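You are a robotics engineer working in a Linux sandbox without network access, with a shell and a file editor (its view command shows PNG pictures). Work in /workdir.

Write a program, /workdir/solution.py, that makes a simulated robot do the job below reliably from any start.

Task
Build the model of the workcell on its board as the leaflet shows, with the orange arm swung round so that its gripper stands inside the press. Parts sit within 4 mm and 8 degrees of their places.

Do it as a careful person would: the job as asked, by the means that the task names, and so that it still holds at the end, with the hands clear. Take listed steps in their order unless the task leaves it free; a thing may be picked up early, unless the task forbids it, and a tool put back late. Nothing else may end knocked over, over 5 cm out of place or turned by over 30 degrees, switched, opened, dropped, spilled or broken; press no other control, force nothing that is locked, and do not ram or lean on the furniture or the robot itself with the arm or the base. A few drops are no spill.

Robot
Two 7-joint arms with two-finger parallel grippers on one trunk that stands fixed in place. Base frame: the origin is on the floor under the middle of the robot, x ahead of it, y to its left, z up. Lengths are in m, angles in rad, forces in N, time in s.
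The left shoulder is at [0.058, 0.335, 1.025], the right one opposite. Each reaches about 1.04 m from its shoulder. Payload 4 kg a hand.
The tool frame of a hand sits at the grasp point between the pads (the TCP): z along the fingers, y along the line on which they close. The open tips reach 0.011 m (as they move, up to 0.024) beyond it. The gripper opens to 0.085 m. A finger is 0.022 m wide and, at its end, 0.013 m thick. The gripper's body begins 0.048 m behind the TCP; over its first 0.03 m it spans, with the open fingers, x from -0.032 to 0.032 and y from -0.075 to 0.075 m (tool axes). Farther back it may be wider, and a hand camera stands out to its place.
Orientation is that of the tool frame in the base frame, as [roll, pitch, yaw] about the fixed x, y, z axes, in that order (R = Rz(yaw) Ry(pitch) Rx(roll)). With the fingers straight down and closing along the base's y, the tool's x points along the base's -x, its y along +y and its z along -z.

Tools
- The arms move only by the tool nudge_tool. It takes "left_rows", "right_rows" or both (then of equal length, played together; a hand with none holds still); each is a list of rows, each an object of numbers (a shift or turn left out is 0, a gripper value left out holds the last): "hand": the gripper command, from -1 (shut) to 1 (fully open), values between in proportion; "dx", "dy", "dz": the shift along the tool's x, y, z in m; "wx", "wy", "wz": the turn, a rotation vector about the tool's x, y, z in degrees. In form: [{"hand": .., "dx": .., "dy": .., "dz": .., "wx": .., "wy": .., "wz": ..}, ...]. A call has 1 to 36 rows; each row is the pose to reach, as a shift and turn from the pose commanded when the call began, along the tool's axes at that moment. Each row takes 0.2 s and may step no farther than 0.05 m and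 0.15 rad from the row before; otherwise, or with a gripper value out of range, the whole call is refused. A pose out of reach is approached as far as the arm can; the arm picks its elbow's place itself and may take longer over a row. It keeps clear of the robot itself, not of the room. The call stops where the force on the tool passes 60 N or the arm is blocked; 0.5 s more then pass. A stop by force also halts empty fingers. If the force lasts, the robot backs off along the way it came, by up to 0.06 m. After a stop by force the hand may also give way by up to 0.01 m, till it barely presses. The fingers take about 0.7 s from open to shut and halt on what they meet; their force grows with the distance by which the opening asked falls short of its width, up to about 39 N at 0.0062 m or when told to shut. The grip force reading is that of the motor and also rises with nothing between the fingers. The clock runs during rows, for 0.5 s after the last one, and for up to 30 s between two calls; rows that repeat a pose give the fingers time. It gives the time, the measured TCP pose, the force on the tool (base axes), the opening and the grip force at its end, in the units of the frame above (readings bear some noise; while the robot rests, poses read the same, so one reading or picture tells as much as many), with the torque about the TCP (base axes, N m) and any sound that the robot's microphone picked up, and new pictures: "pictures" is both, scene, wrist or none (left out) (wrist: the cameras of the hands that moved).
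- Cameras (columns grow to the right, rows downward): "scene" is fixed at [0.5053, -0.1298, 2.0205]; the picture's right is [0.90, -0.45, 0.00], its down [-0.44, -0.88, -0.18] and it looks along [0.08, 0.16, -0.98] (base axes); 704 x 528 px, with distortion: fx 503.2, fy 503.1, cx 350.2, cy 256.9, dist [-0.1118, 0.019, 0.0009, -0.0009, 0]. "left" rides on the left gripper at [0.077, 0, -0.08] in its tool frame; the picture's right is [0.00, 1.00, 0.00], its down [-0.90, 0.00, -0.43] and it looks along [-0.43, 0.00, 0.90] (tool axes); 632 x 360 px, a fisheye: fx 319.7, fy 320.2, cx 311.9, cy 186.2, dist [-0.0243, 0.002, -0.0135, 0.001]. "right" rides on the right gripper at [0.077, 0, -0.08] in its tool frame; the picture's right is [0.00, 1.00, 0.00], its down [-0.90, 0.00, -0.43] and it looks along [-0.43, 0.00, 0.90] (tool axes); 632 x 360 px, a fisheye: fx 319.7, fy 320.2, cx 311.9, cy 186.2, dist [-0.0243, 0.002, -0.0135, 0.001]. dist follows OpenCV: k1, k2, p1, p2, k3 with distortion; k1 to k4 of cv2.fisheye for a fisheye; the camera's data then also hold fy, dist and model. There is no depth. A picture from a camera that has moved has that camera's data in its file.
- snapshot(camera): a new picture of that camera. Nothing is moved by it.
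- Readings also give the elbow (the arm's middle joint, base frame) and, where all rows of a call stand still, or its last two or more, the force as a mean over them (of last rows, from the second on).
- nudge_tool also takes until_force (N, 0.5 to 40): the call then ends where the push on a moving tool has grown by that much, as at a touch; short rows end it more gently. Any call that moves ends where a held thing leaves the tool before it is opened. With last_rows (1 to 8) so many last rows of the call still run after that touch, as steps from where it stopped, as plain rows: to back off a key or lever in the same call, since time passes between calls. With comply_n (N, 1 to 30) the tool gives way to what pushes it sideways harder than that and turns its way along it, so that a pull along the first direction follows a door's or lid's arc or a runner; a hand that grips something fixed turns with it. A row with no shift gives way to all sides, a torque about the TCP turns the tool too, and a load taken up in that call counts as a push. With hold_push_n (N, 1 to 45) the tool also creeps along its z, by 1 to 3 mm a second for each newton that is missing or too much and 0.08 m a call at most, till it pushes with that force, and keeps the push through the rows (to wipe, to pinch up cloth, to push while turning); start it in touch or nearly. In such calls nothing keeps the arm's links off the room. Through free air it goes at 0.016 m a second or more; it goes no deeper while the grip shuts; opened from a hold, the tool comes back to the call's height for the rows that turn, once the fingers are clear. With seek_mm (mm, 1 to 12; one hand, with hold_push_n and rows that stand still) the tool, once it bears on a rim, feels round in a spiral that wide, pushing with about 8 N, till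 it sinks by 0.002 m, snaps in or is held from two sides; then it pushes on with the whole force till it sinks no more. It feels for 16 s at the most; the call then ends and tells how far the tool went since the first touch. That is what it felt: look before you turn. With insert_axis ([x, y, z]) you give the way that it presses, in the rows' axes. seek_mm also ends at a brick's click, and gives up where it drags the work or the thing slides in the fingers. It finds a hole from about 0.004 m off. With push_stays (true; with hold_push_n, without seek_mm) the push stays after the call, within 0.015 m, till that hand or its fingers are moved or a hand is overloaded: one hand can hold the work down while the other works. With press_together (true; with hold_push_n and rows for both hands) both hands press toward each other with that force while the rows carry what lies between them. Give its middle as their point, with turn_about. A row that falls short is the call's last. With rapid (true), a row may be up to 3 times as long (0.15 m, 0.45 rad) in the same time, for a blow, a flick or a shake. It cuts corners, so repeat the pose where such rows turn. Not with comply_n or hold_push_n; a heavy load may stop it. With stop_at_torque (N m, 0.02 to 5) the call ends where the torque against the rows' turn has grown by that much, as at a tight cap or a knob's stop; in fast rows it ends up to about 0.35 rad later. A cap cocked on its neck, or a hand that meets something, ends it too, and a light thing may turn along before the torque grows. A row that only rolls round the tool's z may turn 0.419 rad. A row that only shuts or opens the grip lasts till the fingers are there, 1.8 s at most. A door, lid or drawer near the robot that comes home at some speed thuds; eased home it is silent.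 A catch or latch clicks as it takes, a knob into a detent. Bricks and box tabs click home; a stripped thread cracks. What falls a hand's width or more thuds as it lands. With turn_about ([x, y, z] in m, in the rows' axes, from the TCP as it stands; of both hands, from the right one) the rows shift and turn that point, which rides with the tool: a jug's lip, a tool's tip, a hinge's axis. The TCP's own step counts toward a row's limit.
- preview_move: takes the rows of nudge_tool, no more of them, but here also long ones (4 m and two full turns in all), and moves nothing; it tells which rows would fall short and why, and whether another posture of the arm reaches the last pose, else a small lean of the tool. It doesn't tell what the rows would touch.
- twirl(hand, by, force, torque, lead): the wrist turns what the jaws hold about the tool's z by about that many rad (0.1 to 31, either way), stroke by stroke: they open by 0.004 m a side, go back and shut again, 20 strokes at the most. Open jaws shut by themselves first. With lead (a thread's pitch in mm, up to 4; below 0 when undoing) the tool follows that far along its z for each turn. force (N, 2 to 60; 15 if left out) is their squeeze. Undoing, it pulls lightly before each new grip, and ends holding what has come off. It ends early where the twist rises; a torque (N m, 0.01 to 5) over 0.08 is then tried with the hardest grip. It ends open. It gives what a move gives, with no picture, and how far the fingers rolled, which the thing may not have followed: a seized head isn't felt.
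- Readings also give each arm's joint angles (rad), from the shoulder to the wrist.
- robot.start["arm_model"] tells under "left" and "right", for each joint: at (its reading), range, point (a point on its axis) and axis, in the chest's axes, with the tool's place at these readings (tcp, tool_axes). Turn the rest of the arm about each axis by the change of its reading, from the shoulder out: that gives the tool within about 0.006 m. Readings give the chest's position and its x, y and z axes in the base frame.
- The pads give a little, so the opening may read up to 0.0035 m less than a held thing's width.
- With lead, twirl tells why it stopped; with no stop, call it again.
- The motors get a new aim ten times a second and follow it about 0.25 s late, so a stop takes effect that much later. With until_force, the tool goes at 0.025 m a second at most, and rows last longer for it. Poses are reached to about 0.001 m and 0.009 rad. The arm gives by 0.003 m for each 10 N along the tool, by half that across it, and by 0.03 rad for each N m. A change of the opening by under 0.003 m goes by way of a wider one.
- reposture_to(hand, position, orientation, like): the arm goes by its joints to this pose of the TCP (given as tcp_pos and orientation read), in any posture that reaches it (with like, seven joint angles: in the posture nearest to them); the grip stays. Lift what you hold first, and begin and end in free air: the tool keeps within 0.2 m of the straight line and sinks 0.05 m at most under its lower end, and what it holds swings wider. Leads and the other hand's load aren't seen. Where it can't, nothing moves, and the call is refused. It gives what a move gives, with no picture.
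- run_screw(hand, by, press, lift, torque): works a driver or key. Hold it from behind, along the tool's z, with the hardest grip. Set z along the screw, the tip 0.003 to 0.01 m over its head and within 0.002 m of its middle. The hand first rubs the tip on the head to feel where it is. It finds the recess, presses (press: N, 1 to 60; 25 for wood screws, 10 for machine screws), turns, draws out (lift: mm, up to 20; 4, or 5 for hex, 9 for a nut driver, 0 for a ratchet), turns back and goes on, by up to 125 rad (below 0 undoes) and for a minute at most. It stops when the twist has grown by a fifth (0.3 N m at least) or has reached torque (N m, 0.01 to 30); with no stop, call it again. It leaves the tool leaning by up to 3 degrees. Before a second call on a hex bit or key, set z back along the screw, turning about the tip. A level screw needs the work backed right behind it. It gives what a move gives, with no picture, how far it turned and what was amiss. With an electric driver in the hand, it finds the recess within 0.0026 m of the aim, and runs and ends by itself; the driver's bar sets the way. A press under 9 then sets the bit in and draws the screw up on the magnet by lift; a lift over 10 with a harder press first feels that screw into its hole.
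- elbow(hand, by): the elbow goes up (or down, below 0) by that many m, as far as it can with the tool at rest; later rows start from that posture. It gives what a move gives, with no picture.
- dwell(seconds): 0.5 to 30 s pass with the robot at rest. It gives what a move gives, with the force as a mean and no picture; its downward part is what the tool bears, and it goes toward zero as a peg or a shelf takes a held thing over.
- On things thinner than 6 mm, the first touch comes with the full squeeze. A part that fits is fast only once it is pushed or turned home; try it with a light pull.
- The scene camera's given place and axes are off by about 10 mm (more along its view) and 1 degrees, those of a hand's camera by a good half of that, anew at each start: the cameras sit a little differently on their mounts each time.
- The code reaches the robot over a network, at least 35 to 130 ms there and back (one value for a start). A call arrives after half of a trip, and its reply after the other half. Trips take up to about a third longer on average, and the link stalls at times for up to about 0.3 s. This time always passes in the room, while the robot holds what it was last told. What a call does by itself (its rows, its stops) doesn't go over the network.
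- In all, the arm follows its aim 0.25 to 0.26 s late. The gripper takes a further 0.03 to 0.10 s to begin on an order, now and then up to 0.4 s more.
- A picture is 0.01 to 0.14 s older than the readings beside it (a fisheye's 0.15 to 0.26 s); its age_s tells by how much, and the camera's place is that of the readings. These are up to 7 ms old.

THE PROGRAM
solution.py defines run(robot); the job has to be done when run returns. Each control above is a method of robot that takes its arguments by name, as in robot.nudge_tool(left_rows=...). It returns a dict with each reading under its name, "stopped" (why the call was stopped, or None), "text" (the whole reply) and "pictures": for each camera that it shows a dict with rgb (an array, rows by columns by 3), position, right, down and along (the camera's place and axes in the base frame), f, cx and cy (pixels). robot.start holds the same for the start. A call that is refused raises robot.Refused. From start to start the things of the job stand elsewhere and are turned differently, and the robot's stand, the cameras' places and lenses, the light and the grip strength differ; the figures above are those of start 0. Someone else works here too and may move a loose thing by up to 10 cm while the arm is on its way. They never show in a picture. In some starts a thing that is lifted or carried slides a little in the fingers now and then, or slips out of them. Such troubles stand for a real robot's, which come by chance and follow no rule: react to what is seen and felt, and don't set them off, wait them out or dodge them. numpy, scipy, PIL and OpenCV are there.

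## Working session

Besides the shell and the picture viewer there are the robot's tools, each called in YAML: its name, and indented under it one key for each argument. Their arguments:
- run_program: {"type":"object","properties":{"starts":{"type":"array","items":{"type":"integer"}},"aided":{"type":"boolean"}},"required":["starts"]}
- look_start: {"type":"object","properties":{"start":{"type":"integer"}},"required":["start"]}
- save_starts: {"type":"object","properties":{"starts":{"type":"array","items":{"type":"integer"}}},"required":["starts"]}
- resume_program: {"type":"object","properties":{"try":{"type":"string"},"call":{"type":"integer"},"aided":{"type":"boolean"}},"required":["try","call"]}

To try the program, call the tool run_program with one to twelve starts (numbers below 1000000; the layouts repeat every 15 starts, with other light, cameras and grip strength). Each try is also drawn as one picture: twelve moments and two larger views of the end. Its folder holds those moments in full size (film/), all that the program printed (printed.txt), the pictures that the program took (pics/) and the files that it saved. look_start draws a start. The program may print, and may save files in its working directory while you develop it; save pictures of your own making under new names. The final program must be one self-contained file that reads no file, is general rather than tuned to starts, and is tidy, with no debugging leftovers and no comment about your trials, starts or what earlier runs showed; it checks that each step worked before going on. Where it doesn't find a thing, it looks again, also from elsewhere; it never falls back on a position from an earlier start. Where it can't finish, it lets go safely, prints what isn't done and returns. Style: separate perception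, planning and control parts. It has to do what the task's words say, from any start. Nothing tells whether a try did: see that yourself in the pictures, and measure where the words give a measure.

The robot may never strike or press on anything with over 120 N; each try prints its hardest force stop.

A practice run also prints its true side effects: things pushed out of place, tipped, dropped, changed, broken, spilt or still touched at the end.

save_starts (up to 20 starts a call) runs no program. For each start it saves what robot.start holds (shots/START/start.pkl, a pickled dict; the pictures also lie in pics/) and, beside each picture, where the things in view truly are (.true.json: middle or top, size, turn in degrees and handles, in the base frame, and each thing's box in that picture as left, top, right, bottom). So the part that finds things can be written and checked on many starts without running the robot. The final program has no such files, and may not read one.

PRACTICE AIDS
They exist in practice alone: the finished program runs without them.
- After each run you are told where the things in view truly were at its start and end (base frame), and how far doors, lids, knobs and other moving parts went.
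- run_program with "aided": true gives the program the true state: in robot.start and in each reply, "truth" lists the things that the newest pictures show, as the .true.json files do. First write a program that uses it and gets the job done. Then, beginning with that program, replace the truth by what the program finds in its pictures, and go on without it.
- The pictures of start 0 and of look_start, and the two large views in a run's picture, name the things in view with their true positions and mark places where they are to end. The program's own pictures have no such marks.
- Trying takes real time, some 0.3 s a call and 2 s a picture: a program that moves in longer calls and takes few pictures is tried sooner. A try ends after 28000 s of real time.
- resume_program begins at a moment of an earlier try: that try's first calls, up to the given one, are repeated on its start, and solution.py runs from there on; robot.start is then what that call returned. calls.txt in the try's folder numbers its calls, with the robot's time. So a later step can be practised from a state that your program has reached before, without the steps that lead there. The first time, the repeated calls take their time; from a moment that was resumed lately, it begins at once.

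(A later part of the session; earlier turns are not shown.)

View /workdir/v/a.png

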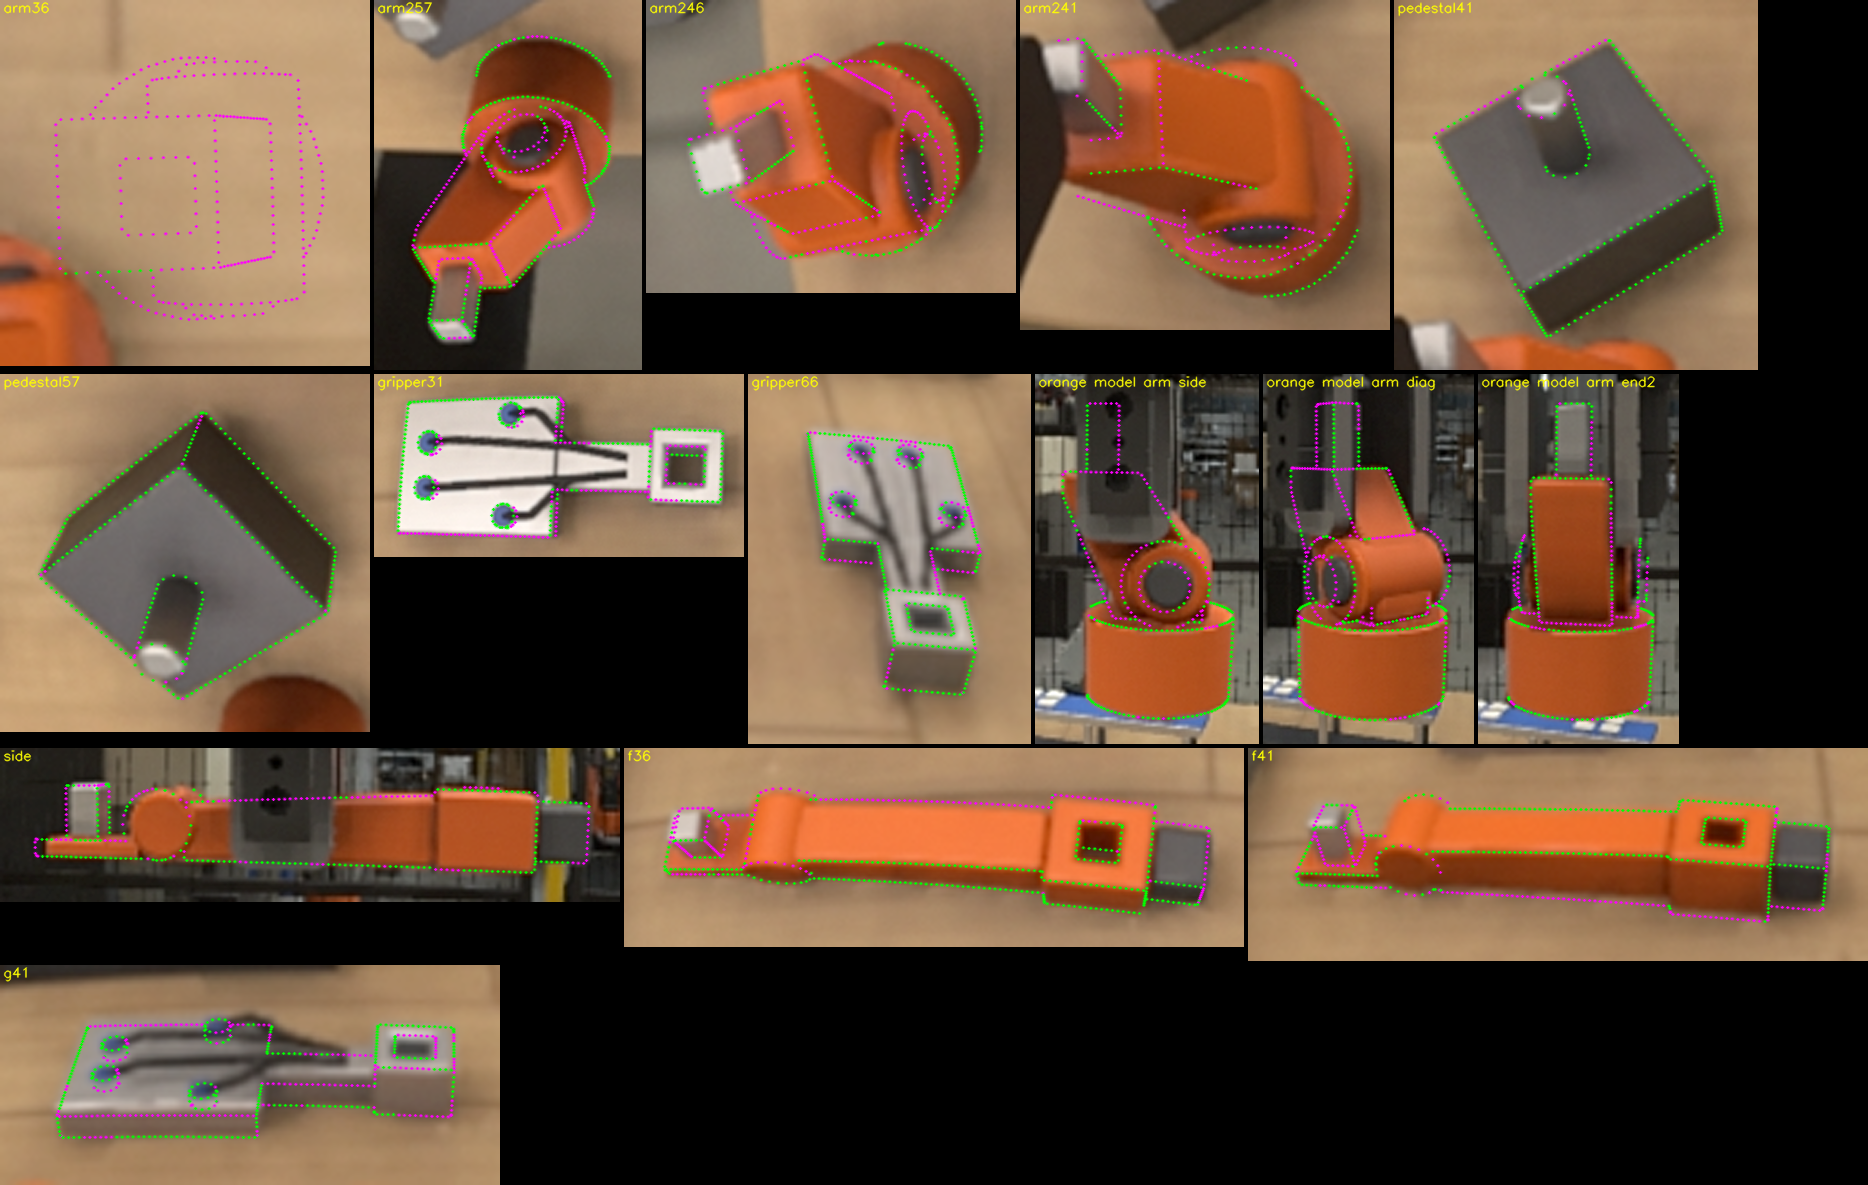

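```bash
cd /workdir && ls -la . src dev runs && cat src/00_head.py
```

```text
.:
total 48
drwxr-xr-x  9 agent agent 4096 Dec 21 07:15 .
drwxr-xr-x 22 root  root  4096 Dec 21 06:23 ..
drwxr-xr-x  2 agent agent 4096 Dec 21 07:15 dev
drwxr-xr-x  2 agent agent 4096 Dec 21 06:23 pics
drwxr-xr-x  9 agent agent 4096 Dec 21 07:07 runs
drwxr-xr-x 17 agent agent 4096 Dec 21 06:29 shots
-rw-r--r--  1 agent agent 5595 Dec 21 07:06 solution.py
drwxr-xr-x  2 agent agent 4096 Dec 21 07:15 src
drwxr-xr-x  3 agent agent 4096 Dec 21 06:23 start0
drwxr-xr-x  2 agent agent 4096 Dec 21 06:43 v

dev:
total 60
drwxr-xr-x 2 agent agent 4096 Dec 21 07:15 .
drwxr-xr-x 9 agent agent 4096 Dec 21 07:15 ..
-rw-r--r-- 1 agent agent 2972 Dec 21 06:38 base.py
-rw-r--r-- 1 agent agent  395 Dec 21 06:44 c1.py
-rw-r--r-- 1 agent agent 3477 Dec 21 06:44 c2.py
-rw-r--r-- 1 agent agent 2244 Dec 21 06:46 c3.py
-rw-r--r-- 1 agent agent 3356 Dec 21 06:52 c4.pkl
-rw-r--r-- 1 agent agent 2961 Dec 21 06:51 c4.py
-rw-r--r-- 1 agent agent 2006 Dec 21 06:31 cam.py
-rw-r--r-- 1 agent agent 2485 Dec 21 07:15 lib.py
-rw-r--r-- 1 agent agent  869 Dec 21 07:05 m1.py
-rw-r--r-- 1 agent agent 1709 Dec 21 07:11 m2.py
-rw-r--r-- 1 agent agent 1548 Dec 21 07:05 meas.py
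-rw-r--r-- 1 agent agent  518 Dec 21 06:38 sheet.py
-rw-r--r-- 1 agent agent 1591 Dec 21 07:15 t1.py

runs:
total 36
drwxr-xr-x 9 agent agent 4096 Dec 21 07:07 .
drwxr-xr-x 9 agent agent 4096 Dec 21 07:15 ..
drwxr-xr-x 3 agent agent 4096 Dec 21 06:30 002_start1
drwxr-xr-x 4 agent agent 4096 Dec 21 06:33 003_start2
drwxr-xr-x 4 agent agent 4096 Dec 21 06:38 004_start2
drwxr-xr-x 4 agent agent 4096 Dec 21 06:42 005_start2
drwxr-xr-x 4 agent agent 4096 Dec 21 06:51 006_start2
drwxr-xr-x 4 agent agent 4096 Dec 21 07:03 007_start2
drwxr-xr-x 4 agent agent 4096 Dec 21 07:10 008_start2

src:
total 36
drwxr-xr-x 2 agent agent  4096 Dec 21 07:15 .
drwxr-xr-x 9 agent agent  4096 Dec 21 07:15 ..
-rw-r--r-- 1 agent agent  2136 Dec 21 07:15 00_head.py
-rw-r--r-- 1 agent agent 10921 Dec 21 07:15 10_shapes.py
-rw-r--r-- 1 agent agent  8512 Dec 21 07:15 20_see.py
"""Builds the workcell model on its layout board, step by step as the leaflet shows.

The file has four parts: the shapes of the things, perception, planning and control.
Poses are 4 x 4 matrices in the base frame, in metres; shapes are written down in millimetres.
"""
import itertools

import cv2
import numpy as np
from scipy.ndimage import map_coordinates, maximum_filter
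from scipy.spatial import ConvexHull
from scipy.spatial.transform import Rotation

MM = 0.001
UP = np.array([0.0, 0.0, 1.0])


def frame(position=(0, 0, 0), yaw=0.0, rotation=None):
    """A pose from a position, a turn about z in degrees and a rotation that precedes that turn."""
    pose = np.eye(4)
    c, s = np.cos(np.radians(yaw)), np.sin(np.radians(yaw))
    pose[:2, :2] = [[c, -s], [s, c]]
    if rotation is not None:
        pose[:3, :3] = pose[:3, :3] @ rotation
    pose[:3, 3] = position
    return pose


def spin(vector):
    return Rotation.from_rotvec(vector).as_matrix()


def turn_of(rotation):
    return Rotation.from_matrix(rotation[:3, :3]).as_rotvec()


def inverse(pose):
    return frame(-pose[:3, 3] @ pose[:3, :3], rotation=pose[:3, :3].T)


def apply(pose, points):
    return np.asarray(points, float) @ pose[:3, :3].T + pose[:3, 3]


def shifted(pose, shift):
    return frame(pose[:3, 3] + shift, rotation=pose[:3, :3])


def moved(pose, step, pivot):
    """The pose after a shift step[:3] and a turn step[3:] about the pivot."""
    rotation = spin(step[3:])
    return frame(pivot + step[:3] + rotation @ (pose[:3, 3] - pivot), rotation=rotation @ pose[:3, :3])


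def step_between(start, end):
    """Shift of the origin and rotation vector that lead from one pose to the other."""
    return np.r_[end[:3, 3] - start[:3, 3], turn_of(end[:3, :3] @ start[:3, :3].T)]


def yaw_of(pose):
    return np.degrees(np.arctan2(pose[1, 0] - pose[0, 1], pose[0, 0] + pose[1, 1]))


def tilt_of(pose):
    return np.degrees(np.arccos(np.clip(pose[2, 2], -1, 1)))


def wrap(degrees):
    return (degrees + 180) % 360 - 180


def unit(vectors):
    return vectors / np.maximum(np.linalg.norm(vectors, axis=-1, keepdims=True), 1e-12)
```

```bash
cd /workdir && cat src/10_shapes.py && cat src/20_see.py
```

```text
# ======================================================================================
# Shapes
# ======================================================================================

(NOTHING, WOOD, BOARD, POCKET, BLACK, SLATE, GREY, STEEL, WHITE, CREAM, ORANGE, BLUE, YELLOW,
 BARS) = range(14)


class Solid:
    """A convex body of one material, given by its corners in mm."""

    def __init__(self, corners, material, smooth=False, crisp=True):
        self.corners = np.asarray(corners, float) * MM
        self.material, self.smooth, self.crisp = material, smooth, crisp
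        hull = ConvexHull(self.corners)
        planes, face = np.unique(hull.equations.round(6) + 0.0, axis=0, return_inverse=True)
        self.normals, self.offsets = planes[:, :3], -planes[:, 3]
        self.triangles = self.corners[hull.simplices]
        self.triangle_normals = hull.equations[:, :3]
        face = face.ravel()
        self.edges = [self.corners[np.delete(hull.simplices[i], k)]
                      for i, others in enumerate(hull.neighbors) for k, j in enumerate(others)
                      if i < j and self.normals[face[i]] @ self.normals[face[j]] < 0.9999]

    def depth(self, points):
        """Roughly how far the points lie outside; below zero inside."""
        return (points @ self.normals.T - self.offsets).max(1)

    def crossing(self, origin, rays):
        """Where the rays go in and out, and by which faces."""
        along = rays @ self.normals.T
        reach = (self.offsets - self.normals @ origin) / np.where(np.abs(along) < 1e-12, 1e-12, along)
        enter, leave = np.where(along <= -1e-12, reach, -np.inf), np.where(along > -1e-12, reach, np.inf)
        first, last, rows = enter.argmax(1), leave.argmin(1), np.arange(len(rays))
        return enter[rows, first], leave[rows, last], first, last


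def box(xs, ys, zs, material, **how):
    """A box; a single number stands for a span that is centred on zero."""
    spans = [(-span / 2, span / 2) if np.isscalar(span) else span for span in (xs, ys, zs)]
    return Solid(list(itertools.product(*spans)), material, **how)


def block(x, y, size_x, size_y, zs, material, **how):
    return box((x - size_x / 2, x + size_x / 2), (y - size_y / 2, y + size_y / 2), zs, material, **how)


def disc(a, b, radius):
    count = 24 if radius > 6 else 12
    angles = (np.arange(count) + 0.5) * 2 * np.pi / count
    radius = radius * 2 / (1 + np.cos(np.pi / count))
    return np.c_[a + radius * np.cos(angles), b + radius * np.sin(angles)]


def post(x, y, radius, zs, material, **how):
    return Solid([(a, b, z) for a, b in disc(x, y, radius) for z in zs], material, smooth=True, **how)


def slab(profile, width, material, **how):
    """An outline in the x-z plane, drawn out along y."""
    return Solid([(x, y, z) for x, z in profile for y in (-width / 2, width / 2)], material, **how)


def both(*values):
    """The values with every choice of signs."""
    return list(itertools.product(*[(-value, value) for value in values]))


class Shape:
    """A union of solids, less some hollows."""

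    def __init__(self, solids, hollows=(), spacing=1.5):
        self.solids, self.hollows = solids, hollows
        self.corners = np.vstack([solid.corners for solid in solids])
        self.low, self.high = self.corners.min(0), self.corners.max(0)
        self.middle = (self.low + self.high) / 2
        self.radius = np.linalg.norm(self.corners - self.middle, axis=1).max()
        if spacing:
            self._sample_edges(spacing * MM)
            self._sample_faces(max(3 * MM, 1.5 * spacing * MM))

    def depth(self, points):
        depth = np.min([solid.depth(points) for solid in self.solids], axis=0)
        return np.max([depth] + [-hollow.depth(points) for hollow in self.hollows], axis=0)

    def _sample_edges(self, spacing):
        points, tangents = [], []
        for solid in [*self.solids, *self.hollows]:
            for start, end in solid.edges if solid.crisp else ():
                count = max(1, int(np.linalg.norm(end - start) / spacing))
                points.append(start + (end - start) * ((np.arange(count) + 0.5) / count)[:, None])
                tangents.append(np.tile(unit(end - start), (count, 1)))
        points, tangents = np.vstack(points), np.vstack(tangents)
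        keep = np.abs(self.depth(points)) < 0.1 * MM
        self.edge_points, self.edge_tangents = points[keep], tangents[keep]

    def _sample_faces(self, spacing):
        random = np.random.default_rng(0)
        found = []
        for solid, sign in [(solid, 1) for solid in self.solids] + [(hollow, -1) for hollow in self.hollows]:
            sides = solid.triangles[:, 1:] - solid.triangles[:, :1]
            areas = np.linalg.norm(np.cross(sides[:, 0], sides[:, 1]), axis=1) / 2
            which = random.choice(len(areas), int(4 * areas.sum() / spacing ** 2) + 4, p=areas / areas.sum())
            points = np.einsum("ij,ijk->ik", random.dirichlet(np.ones(3), len(which)), solid.triangles[which])
            found.append(np.c_[points, sign * solid.triangle_normals[which], np.full(len(which), solid.material)])
        found = np.vstack(found)
        outside = self.depth(found[:, :3] + found[:, 3:6] * 0.2 * MM) > 0
        found = found[outside & (self.depth(found[:, :3] - found[:, 3:6] * 0.2 * MM) < 0)]
        found = found[np.unique(np.floor(found[:, :3] / spacing + 0.37), axis=0, return_index=True)[1]]
        self.face_points, self.face_normals, self.face_materials = found[:, :3], found[:, 3:6], found[:, 6].astype(int)

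    def cast(self, pose, origin, rays):
        """For unit rays from one origin: distance, normal, material and smoothness of the first hit."""
        origin, rays = apply(inverse(pose), origin), rays @ pose[:3, :3]
        distance, normal = np.full(len(rays), np.inf), np.zeros((len(rays), 3))
        material, smooth = np.zeros(len(rays), int), np.zeros(len(rays), bool)
        offset = self.middle - origin
        near = np.flatnonzero(offset @ offset - (rays @ offset) ** 2 < self.radius ** 2)
        hollows = [hollow.crossing(origin, rays[near]) for hollow in self.hollows]
        for solid in self.solids if len(near) else ():
            enter, leave, face, _ = solid.crossing(origin, rays[near])
            facing, stuff = solid.normals[face], np.full(len(near), solid.material)
            for hollow, (start, end, _, wall) in zip(self.hollows, hollows):
                through = (start <= enter + 1e-6) & (enter < end)
                enter = np.where(through, end, enter)
                facing[through], stuff[through] = -hollow.normals[wall[through]], hollow.material
            hit = (enter > 0) & (enter < leave - 1e-6) & (enter < distance[near])
            rows = near[hit]
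            distance[rows], normal[rows], material[rows], smooth[rows] = enter[hit], facing[hit], stuff[hit], solid.smooth
        return distance, normal @ pose[:3, :3].T, material, smooth


# The board's frame lies in its top face. Each part's frame lies in its underside, on the axis
# of the foot or socket by which it is fitted, and is parallel to the board's in the finished model.
BOARD_THICKNESS, POCKET_DEPTH, POCKET_PLAY = 14, 8, 1.4
POCKETS = {"conveyor": (158, 0, 42, 180), "vat": (-128, 62, 50, 60), "press": (-128, -45, 54, 76),
           "left fence": (-35, 95, 90, 14), "right fence": (70, 95, 90, 14), "pedestal": (35, -45, 44, 44)}

SHAPES = {
    "board": Shape(
        [box(400, 230, (-BOARD_THICKNESS, 0), BOARD, crisp=False)],
        [block(x, y, a + POCKET_PLAY, b + POCKET_PLAY, (-POCKET_DEPTH, 0), POCKET)
         for x, y, a, b in POCKETS.values()], spacing=3),
    "conveyor": Shape(
        [box(42, 180, (0, 4), BLACK), box(42, 180, (40, 48), STEEL), box(37, 181, (46, 50), BLUE)]
        + [block(x, y, 6, 6, (4, 40), STEEL) for x in (-17, 17) for y in (-80, 0, 80)]
        + [block(x, y, 13, 14, (50, 53.5), WHITE) for x, y in both(9, 39.5) + both(9, 59.5)], spacing=2),
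    "vat": Shape(
        [box(50, 60, (0, 86), GREY), slab([(-25, 86), (-10, 98), (10, 98), (25, 86)], 58, GREY)], spacing=2),
    "press": Shape(
        [box(54, 76, (0, 20), BLACK), box(50, 70, (20, 52), CREAM), box(42, 46, (52, 68), STEEL)]
        + [block(x, y, 17, 12, (68, 69.5), WHITE, crisp=False) for x in (-10, 10) for y in (-15, 0, 15)]
        + [post(x, y, 3.7, (52, 112), STEEL) for x, y in both(20, 31)]
        + [post(x, y, 2.2, (112, 121), STEEL) for x, y in both(20, 31)], spacing=2),
    "fence": Shape(
        [box(90, 14, (0, 15), BLACK), box(80, 4, (96, 100), BLACK), box(80, 4, (58, 62), BLACK),
         box(80, 4, (15, 28), BLACK), box(80, 1.5, (28, 96), BARS, crisp=False)]
        + [block(x, 0, 5, 5, (15, 100), YELLOW) for x in (-42.5, 42.5)]),
    "pedestal": Shape([box(44, 44, (0, 22), SLATE), post(0, 0, 5, (22, 43), STEEL)]),
    "arm": Shape(
        [post(0, 0, 19, (0, 22), ORANGE), slab(disc(2, 32, 10.5), 30, ORANGE, smooth=True),
         slab(disc(2, 32, 6), 34, SLATE, smooth=True),
         slab([(-11, 22), (11, 22), (11, 34), (-5, 58), (-24, 58), (-24, 52)], 18, ORANGE),
         block(-15, 0, 8, 8, (58, 75), STEEL)], spacing=1.2),
    "forearm": Shape(
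        [box(22, 20, (0, 17), ORANGE), box((11, 23), 14, (2, 15), SLATE),
         slab([(-11, 0), (-11, 15.5), (-66, 13), (-66, 0)], 15, ORANGE),
         slab(disc(-72, 8, 8), 18, ORANGE, smooth=True), box((-103, -72), 14, (0, 4), ORANGE),
         block(-92, 0, 8, 8, (4, 16.5), STEEL)],
        [box(9, 9, (0, 17), ORANGE)], spacing=1.2),
    "gripper": Shape(
        [box(17, 17, (0, 13), STEEL), box((-34, -8), 12, (0, 6), STEEL), box((-77.5, -33.5), 36, (0, 6), STEEL)]
        + [post(x, y, 3, (6, 9), BLUE) for x, side in ((-68.5, 6), (-45.5, 13)) for y in (-side, side)],
        [box(9, 9, (0, 13), STEEL)], spacing=1.2),
    "crown": Shape([box(54, 80, (0, 20), CREAM)], [box(25.4, 53.4, (13, 20), CREAM)]),
    "cabinet": Shape([box(24, 52, (0, 40), GREY)]),
}


def fingertip(gap):
    """How far the fingertips reach beyond the TCP at an opening."""
    return 0.011 + 0.0545 * (np.sqrt(1 - ((gap / 2 - 0.0044) / 0.0572) ** 2) - 0.746)


def hand_boxes(gap):
    """The hand in its tool frame as rows of lowest and highest corners; fingers first."""
    half, tip = gap / 2 / MM, fingertip(gap) / MM
    paired = [(-11.5, half, tip - 40, 11.5, half + 13.5, tip),
              (-16, half + 1, tip - 60, 16, half + 35, tip - 38),
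              (-20, max(half - 4, 0), -70, 20, half + 22, tip - 52),
              (-9, 60, -92, 9, 78, -33)]
    single = [(-32, -38, -100, 32, 38, -48), (-20, -75, -95, 20, 75, -70), (-42, -42, -350, 42, 42, -95),
              (35, -22, -122, 100, 22, -80), (35, -48, -172, 92, 48, -138), (-60, -22, -124, -30, 22, -80)]
    rows = [row for x0, y0, z0, x1, y1, z1 in paired
            for row in ((x0, y0, z0, x1, y1, z1), (x0, -y1, z0, x1, -y0, z1))]
    return np.array(rows + single).reshape(-1, 2, 3) * MM


# ======================================================================================
# Perception
# ======================================================================================

class View:
    """One picture of a hand's fisheye camera, with the camera's pose and that of the tool."""

    def __init__(self, picture, tool, gap, pose):
        self.rgb = np.asarray(picture["rgb"])
        self.focal = np.array([picture["f"], picture.get("fy", picture["f"])])
        self.centre = np.array([picture["cx"], picture["cy"]])
        self.bend = np.asarray(picture["dist"], float)
        self.tool, self.gap, self.pose = tool, gap, pose
        self.smooth = cv2.GaussianBlur(self.rgb.astype(np.float32), (0, 0), 0.6)
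        self.free = self._unblocked()

    def project(self, points, pose=None):
        local = apply(inverse(self.pose if pose is None else pose), points)
        side = np.hypot(local[..., 0], local[..., 1]) + 1e-12
        angle = np.minimum(np.arctan2(side, local[..., 2]), 1.3)
        square = angle ** 2
        k1, k2, k3, k4 = self.bend[:4]
        scale = angle * (1 + square * (k1 + square * (k2 + square * (k3 + square * k4)))) / side
        return local[..., :2] * scale[..., None] * self.focal + self.centre

    def _unblocked(self):
        """The pixels that show the room: neither the fingers nor the dark corners."""
        height, width = self.rgb.shape[:2]
        free = np.zeros((height, width), np.uint8)
        cv2.circle(free, tuple(int(c) for c in self.centre), int(self.focal[0] * 0.98), 1, -1)
        free[:4], free[-4:], free[:, :4], free[:, -4:] = 0, 0, 0, 0
        self.field = free.astype(bool)
        for low, high in hand_boxes(self.gap)[:8]:
            corners = np.array(list(itertools.product(*[np.linspace(a, b, 4) for a, b in zip(low, high)])))
            outline = cv2.convexHull(self.project(apply(self.tool, corners)).round().astype(np.int32))
            cv2.fillConvexPoly(free, outline, 0)
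            cv2.polylines(free, [outline], True, 0, 5)
        return free.astype(bool)

    @staticmethod
    def lookup(image, pixels):
        columns = np.clip(pixels[..., 0] + 0.5, 0, image.shape[1] - 1).astype(int)
        return image[np.clip(pixels[..., 1] + 0.5, 0, image.shape[0] - 1).astype(int), columns]

    def hidden(self, points, others):
        """Which points lie behind the fingers or other things, or outside the picture."""
        hidden = ~self.lookup(self.free, self.project(points))
        rays = points - self.pose[:3, 3]
        for shape, pose in others:
            hidden |= shape.cast(pose, self.pose[:3, 3], unit(rays))[0] < np.linalg.norm(rays, axis=1) - MM
        return hidden


class Outline:
    """The edges of a shape that a view should show, as points with the direction across them."""

    def __init__(self, view, shape, pose, others=(), lone=True):
        self.view, eye = view, view.pose[:3, 3]
        points = apply(pose, shape.edge_points)
        keep = np.flatnonzero(view.lookup(view.free, view.project(points)))
        points, tangents = points[keep], shape.edge_tangents[keep] @ pose[:3, :3].T
        reach, rays = np.linalg.norm(points - eye, axis=1), unit(points - eye)
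        across = np.cross(rays, tangents)
        good = np.linalg.norm(across, axis=1) > 0.3
        across = unit(across)
        probes = unit(rays + across * (np.array([-2.4, -0.4, 0.4, 2.4]) / view.focal[0])[:, None, None])
        distance, normal, material, smooth = [
            values.reshape(4, len(keep), *values.shape[1:]) for values in shape.cast(pose, eye, probes.reshape(-1, 3))]
        distance = np.minimum(distance, 9.0)

        def differ(a, b):
            bent = (normal[a] * normal[b]).sum(1) < np.where(smooth[a] & smooth[b], 0.3, 0.9)
            spot = probes[b] * distance[b, :, None] - probes[a] * distance[a, :, None]
            apart = np.abs((spot * normal[a]).sum(1)) > 3 * MM
            return (material[a] != material[b]) | ((material[a] != NOTHING) & (bent | apart))

        good &= differ(1, 2) & (np.abs(np.minimum(distance[1], distance[2]) - reach) < 1.5 * MM)
        if lone:
            good &= ~differ(0, 1) & ~differ(2, 3)
        for side in (-4, 4):
            aside = points[good] + across[good] * (side * reach[good] / view.focal[0])[:, None]
            good[good] = ~view.hidden(aside, others)
        self.local, self.materials = shape.edge_points[keep[good]], material[1:3, good]
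        self.pixels = view.project(points[good])
        along = unit(view.project(points[good] + tangents[good] * 0.1 * MM) - self.pixels)
        self.across = np.c_[-along[:, 1], along[:, 0]]
        forward = view.project(points[good] + across[good] * 0.1 * MM) - self.pixels
        self.across *= np.sign((forward * self.across).sum(1))[:, None]
        self.points = points[good]

    def match(self, reach):
        """How far across each point the picture has its edge (pixels), and a weight for that."""
        steps = np.arange(-reach - 1, reach + 1.01, 0.5)
        if not len(self.points):
            return np.zeros(0), np.zeros(0)
        along = self.across[:, ::-1] * [1, -1]
        line = self.pixels[:, None] + self.across[:, None] * steps[:, None]
        profile = 0
        for side in (-1, 0, 1):
            spots = (line + side * along[:, None]).astype(np.float32)
            profile = profile + cv2.remap(self.view.smooth, spots[..., 0], spots[..., 1], cv2.INTER_CUBIC) / 3
        strength = np.sqrt(((profile[:, 2:] - profile[:, :-2]) ** 2).mean(2))
        before, here, after = strength[:, :-2], strength[:, 1:-1], strength[:, 2:]
        merit = np.where((here >= before) & (here > after), here, 0) * np.exp(-0.5 * (steps[2:-2] / reach) ** 2)
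        rows, best = np.arange(len(merit)), merit.argmax(1)
        before, here, after = before[rows, best], here[rows, best], after[rows, best]
        offset = steps[2:-2][best] + 0.25 * (after - before) / np.maximum(2 * here - before - after, 1e-6)
        weight = np.clip((here - 2.5) / 8, 0, 1) * (merit[rows, best] > 0)
        return np.where(weight > 0, offset, 0), weight

    def motion(self, pivot):
        """Pixels across the edges for each unit of shift, and of turn about the pivot."""
        shift = np.stack([((self.view.project(self.points + 1e-5 * axis) - self.pixels) * self.across).sum(1)
                          for axis in np.eye(3)], axis=1) / 1e-5
        return np.c_[shift, np.cross(self.points - pivot, shift)]


def solve(rows, offsets, weights, stiffness, pull, scale):
    """Robust least squares with a prior. Gives the step and its information matrix."""
    step = np.zeros(rows.shape[1])
    for width in (3, 2, 1.4, 1, 1, 1):
        trust = weights / (1 + ((offsets - rows @ step) / (scale * width)) ** 2) ** 2 / (2 * scale) ** 2
        information = rows.T @ (rows * trust[:, None]) + stiffness
        step = np.linalg.solve(information, rows.T @ (offsets * trust) + stiffness @ pull)
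    return step, information


def slack(shift, turn, axes=np.eye(3)):
    """The stiffness of a prior with these spreads (mm, degrees) along and about the given axes."""
    stiffness = np.zeros((6, 6))
    stiffness[:3, :3] = axes @ np.diag(1 / (np.ones(3) * shift * MM) ** 2) @ axes.T
    stiffness[3:, 3:] = axes @ np.diag(1 / np.radians(np.ones(3) * turn) ** 2) @ axes.T
    return stiffness


class Fit:
    """A fitted pose, the share of its edges that were found in place, their number and the pose's spread."""

    def __init__(self, pose, support, count, information):
        self.pose, self.support, self.count = pose, support, count
        self.spread = np.sqrt(np.diag(np.linalg.inv(information)))


def fit_pose(views, shape, pose, stiffness, others=(), reaches=(5, 3, 2, 2), expected=None):
    """Moves a shape till its edges lie on those in the pictures."""
    expected = pose if expected is None else expected
    for reach in reaches:
        outlines = [Outline(view, shape, pose, others) for view in views]
        offsets, weights = np.hstack([outline.match(reach) for outline in outlines])
        rows = np.vstack([outline.motion(pose[:3, 3]) for outline in outlines])
        scale = reach / 4 + 0.3 * (len(views) > 1)
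        step, information = solve(rows, offsets, weights, stiffness, step_between(pose, expected), scale)
        pose = moved(pose, step, pose[:3, 3])
    found = (np.abs(offsets - rows @ step) < 0.3 + scale) & (weights > 0.1)
    return Fit(pose, found.sum() / max(len(found), 1), len(found), information)
```

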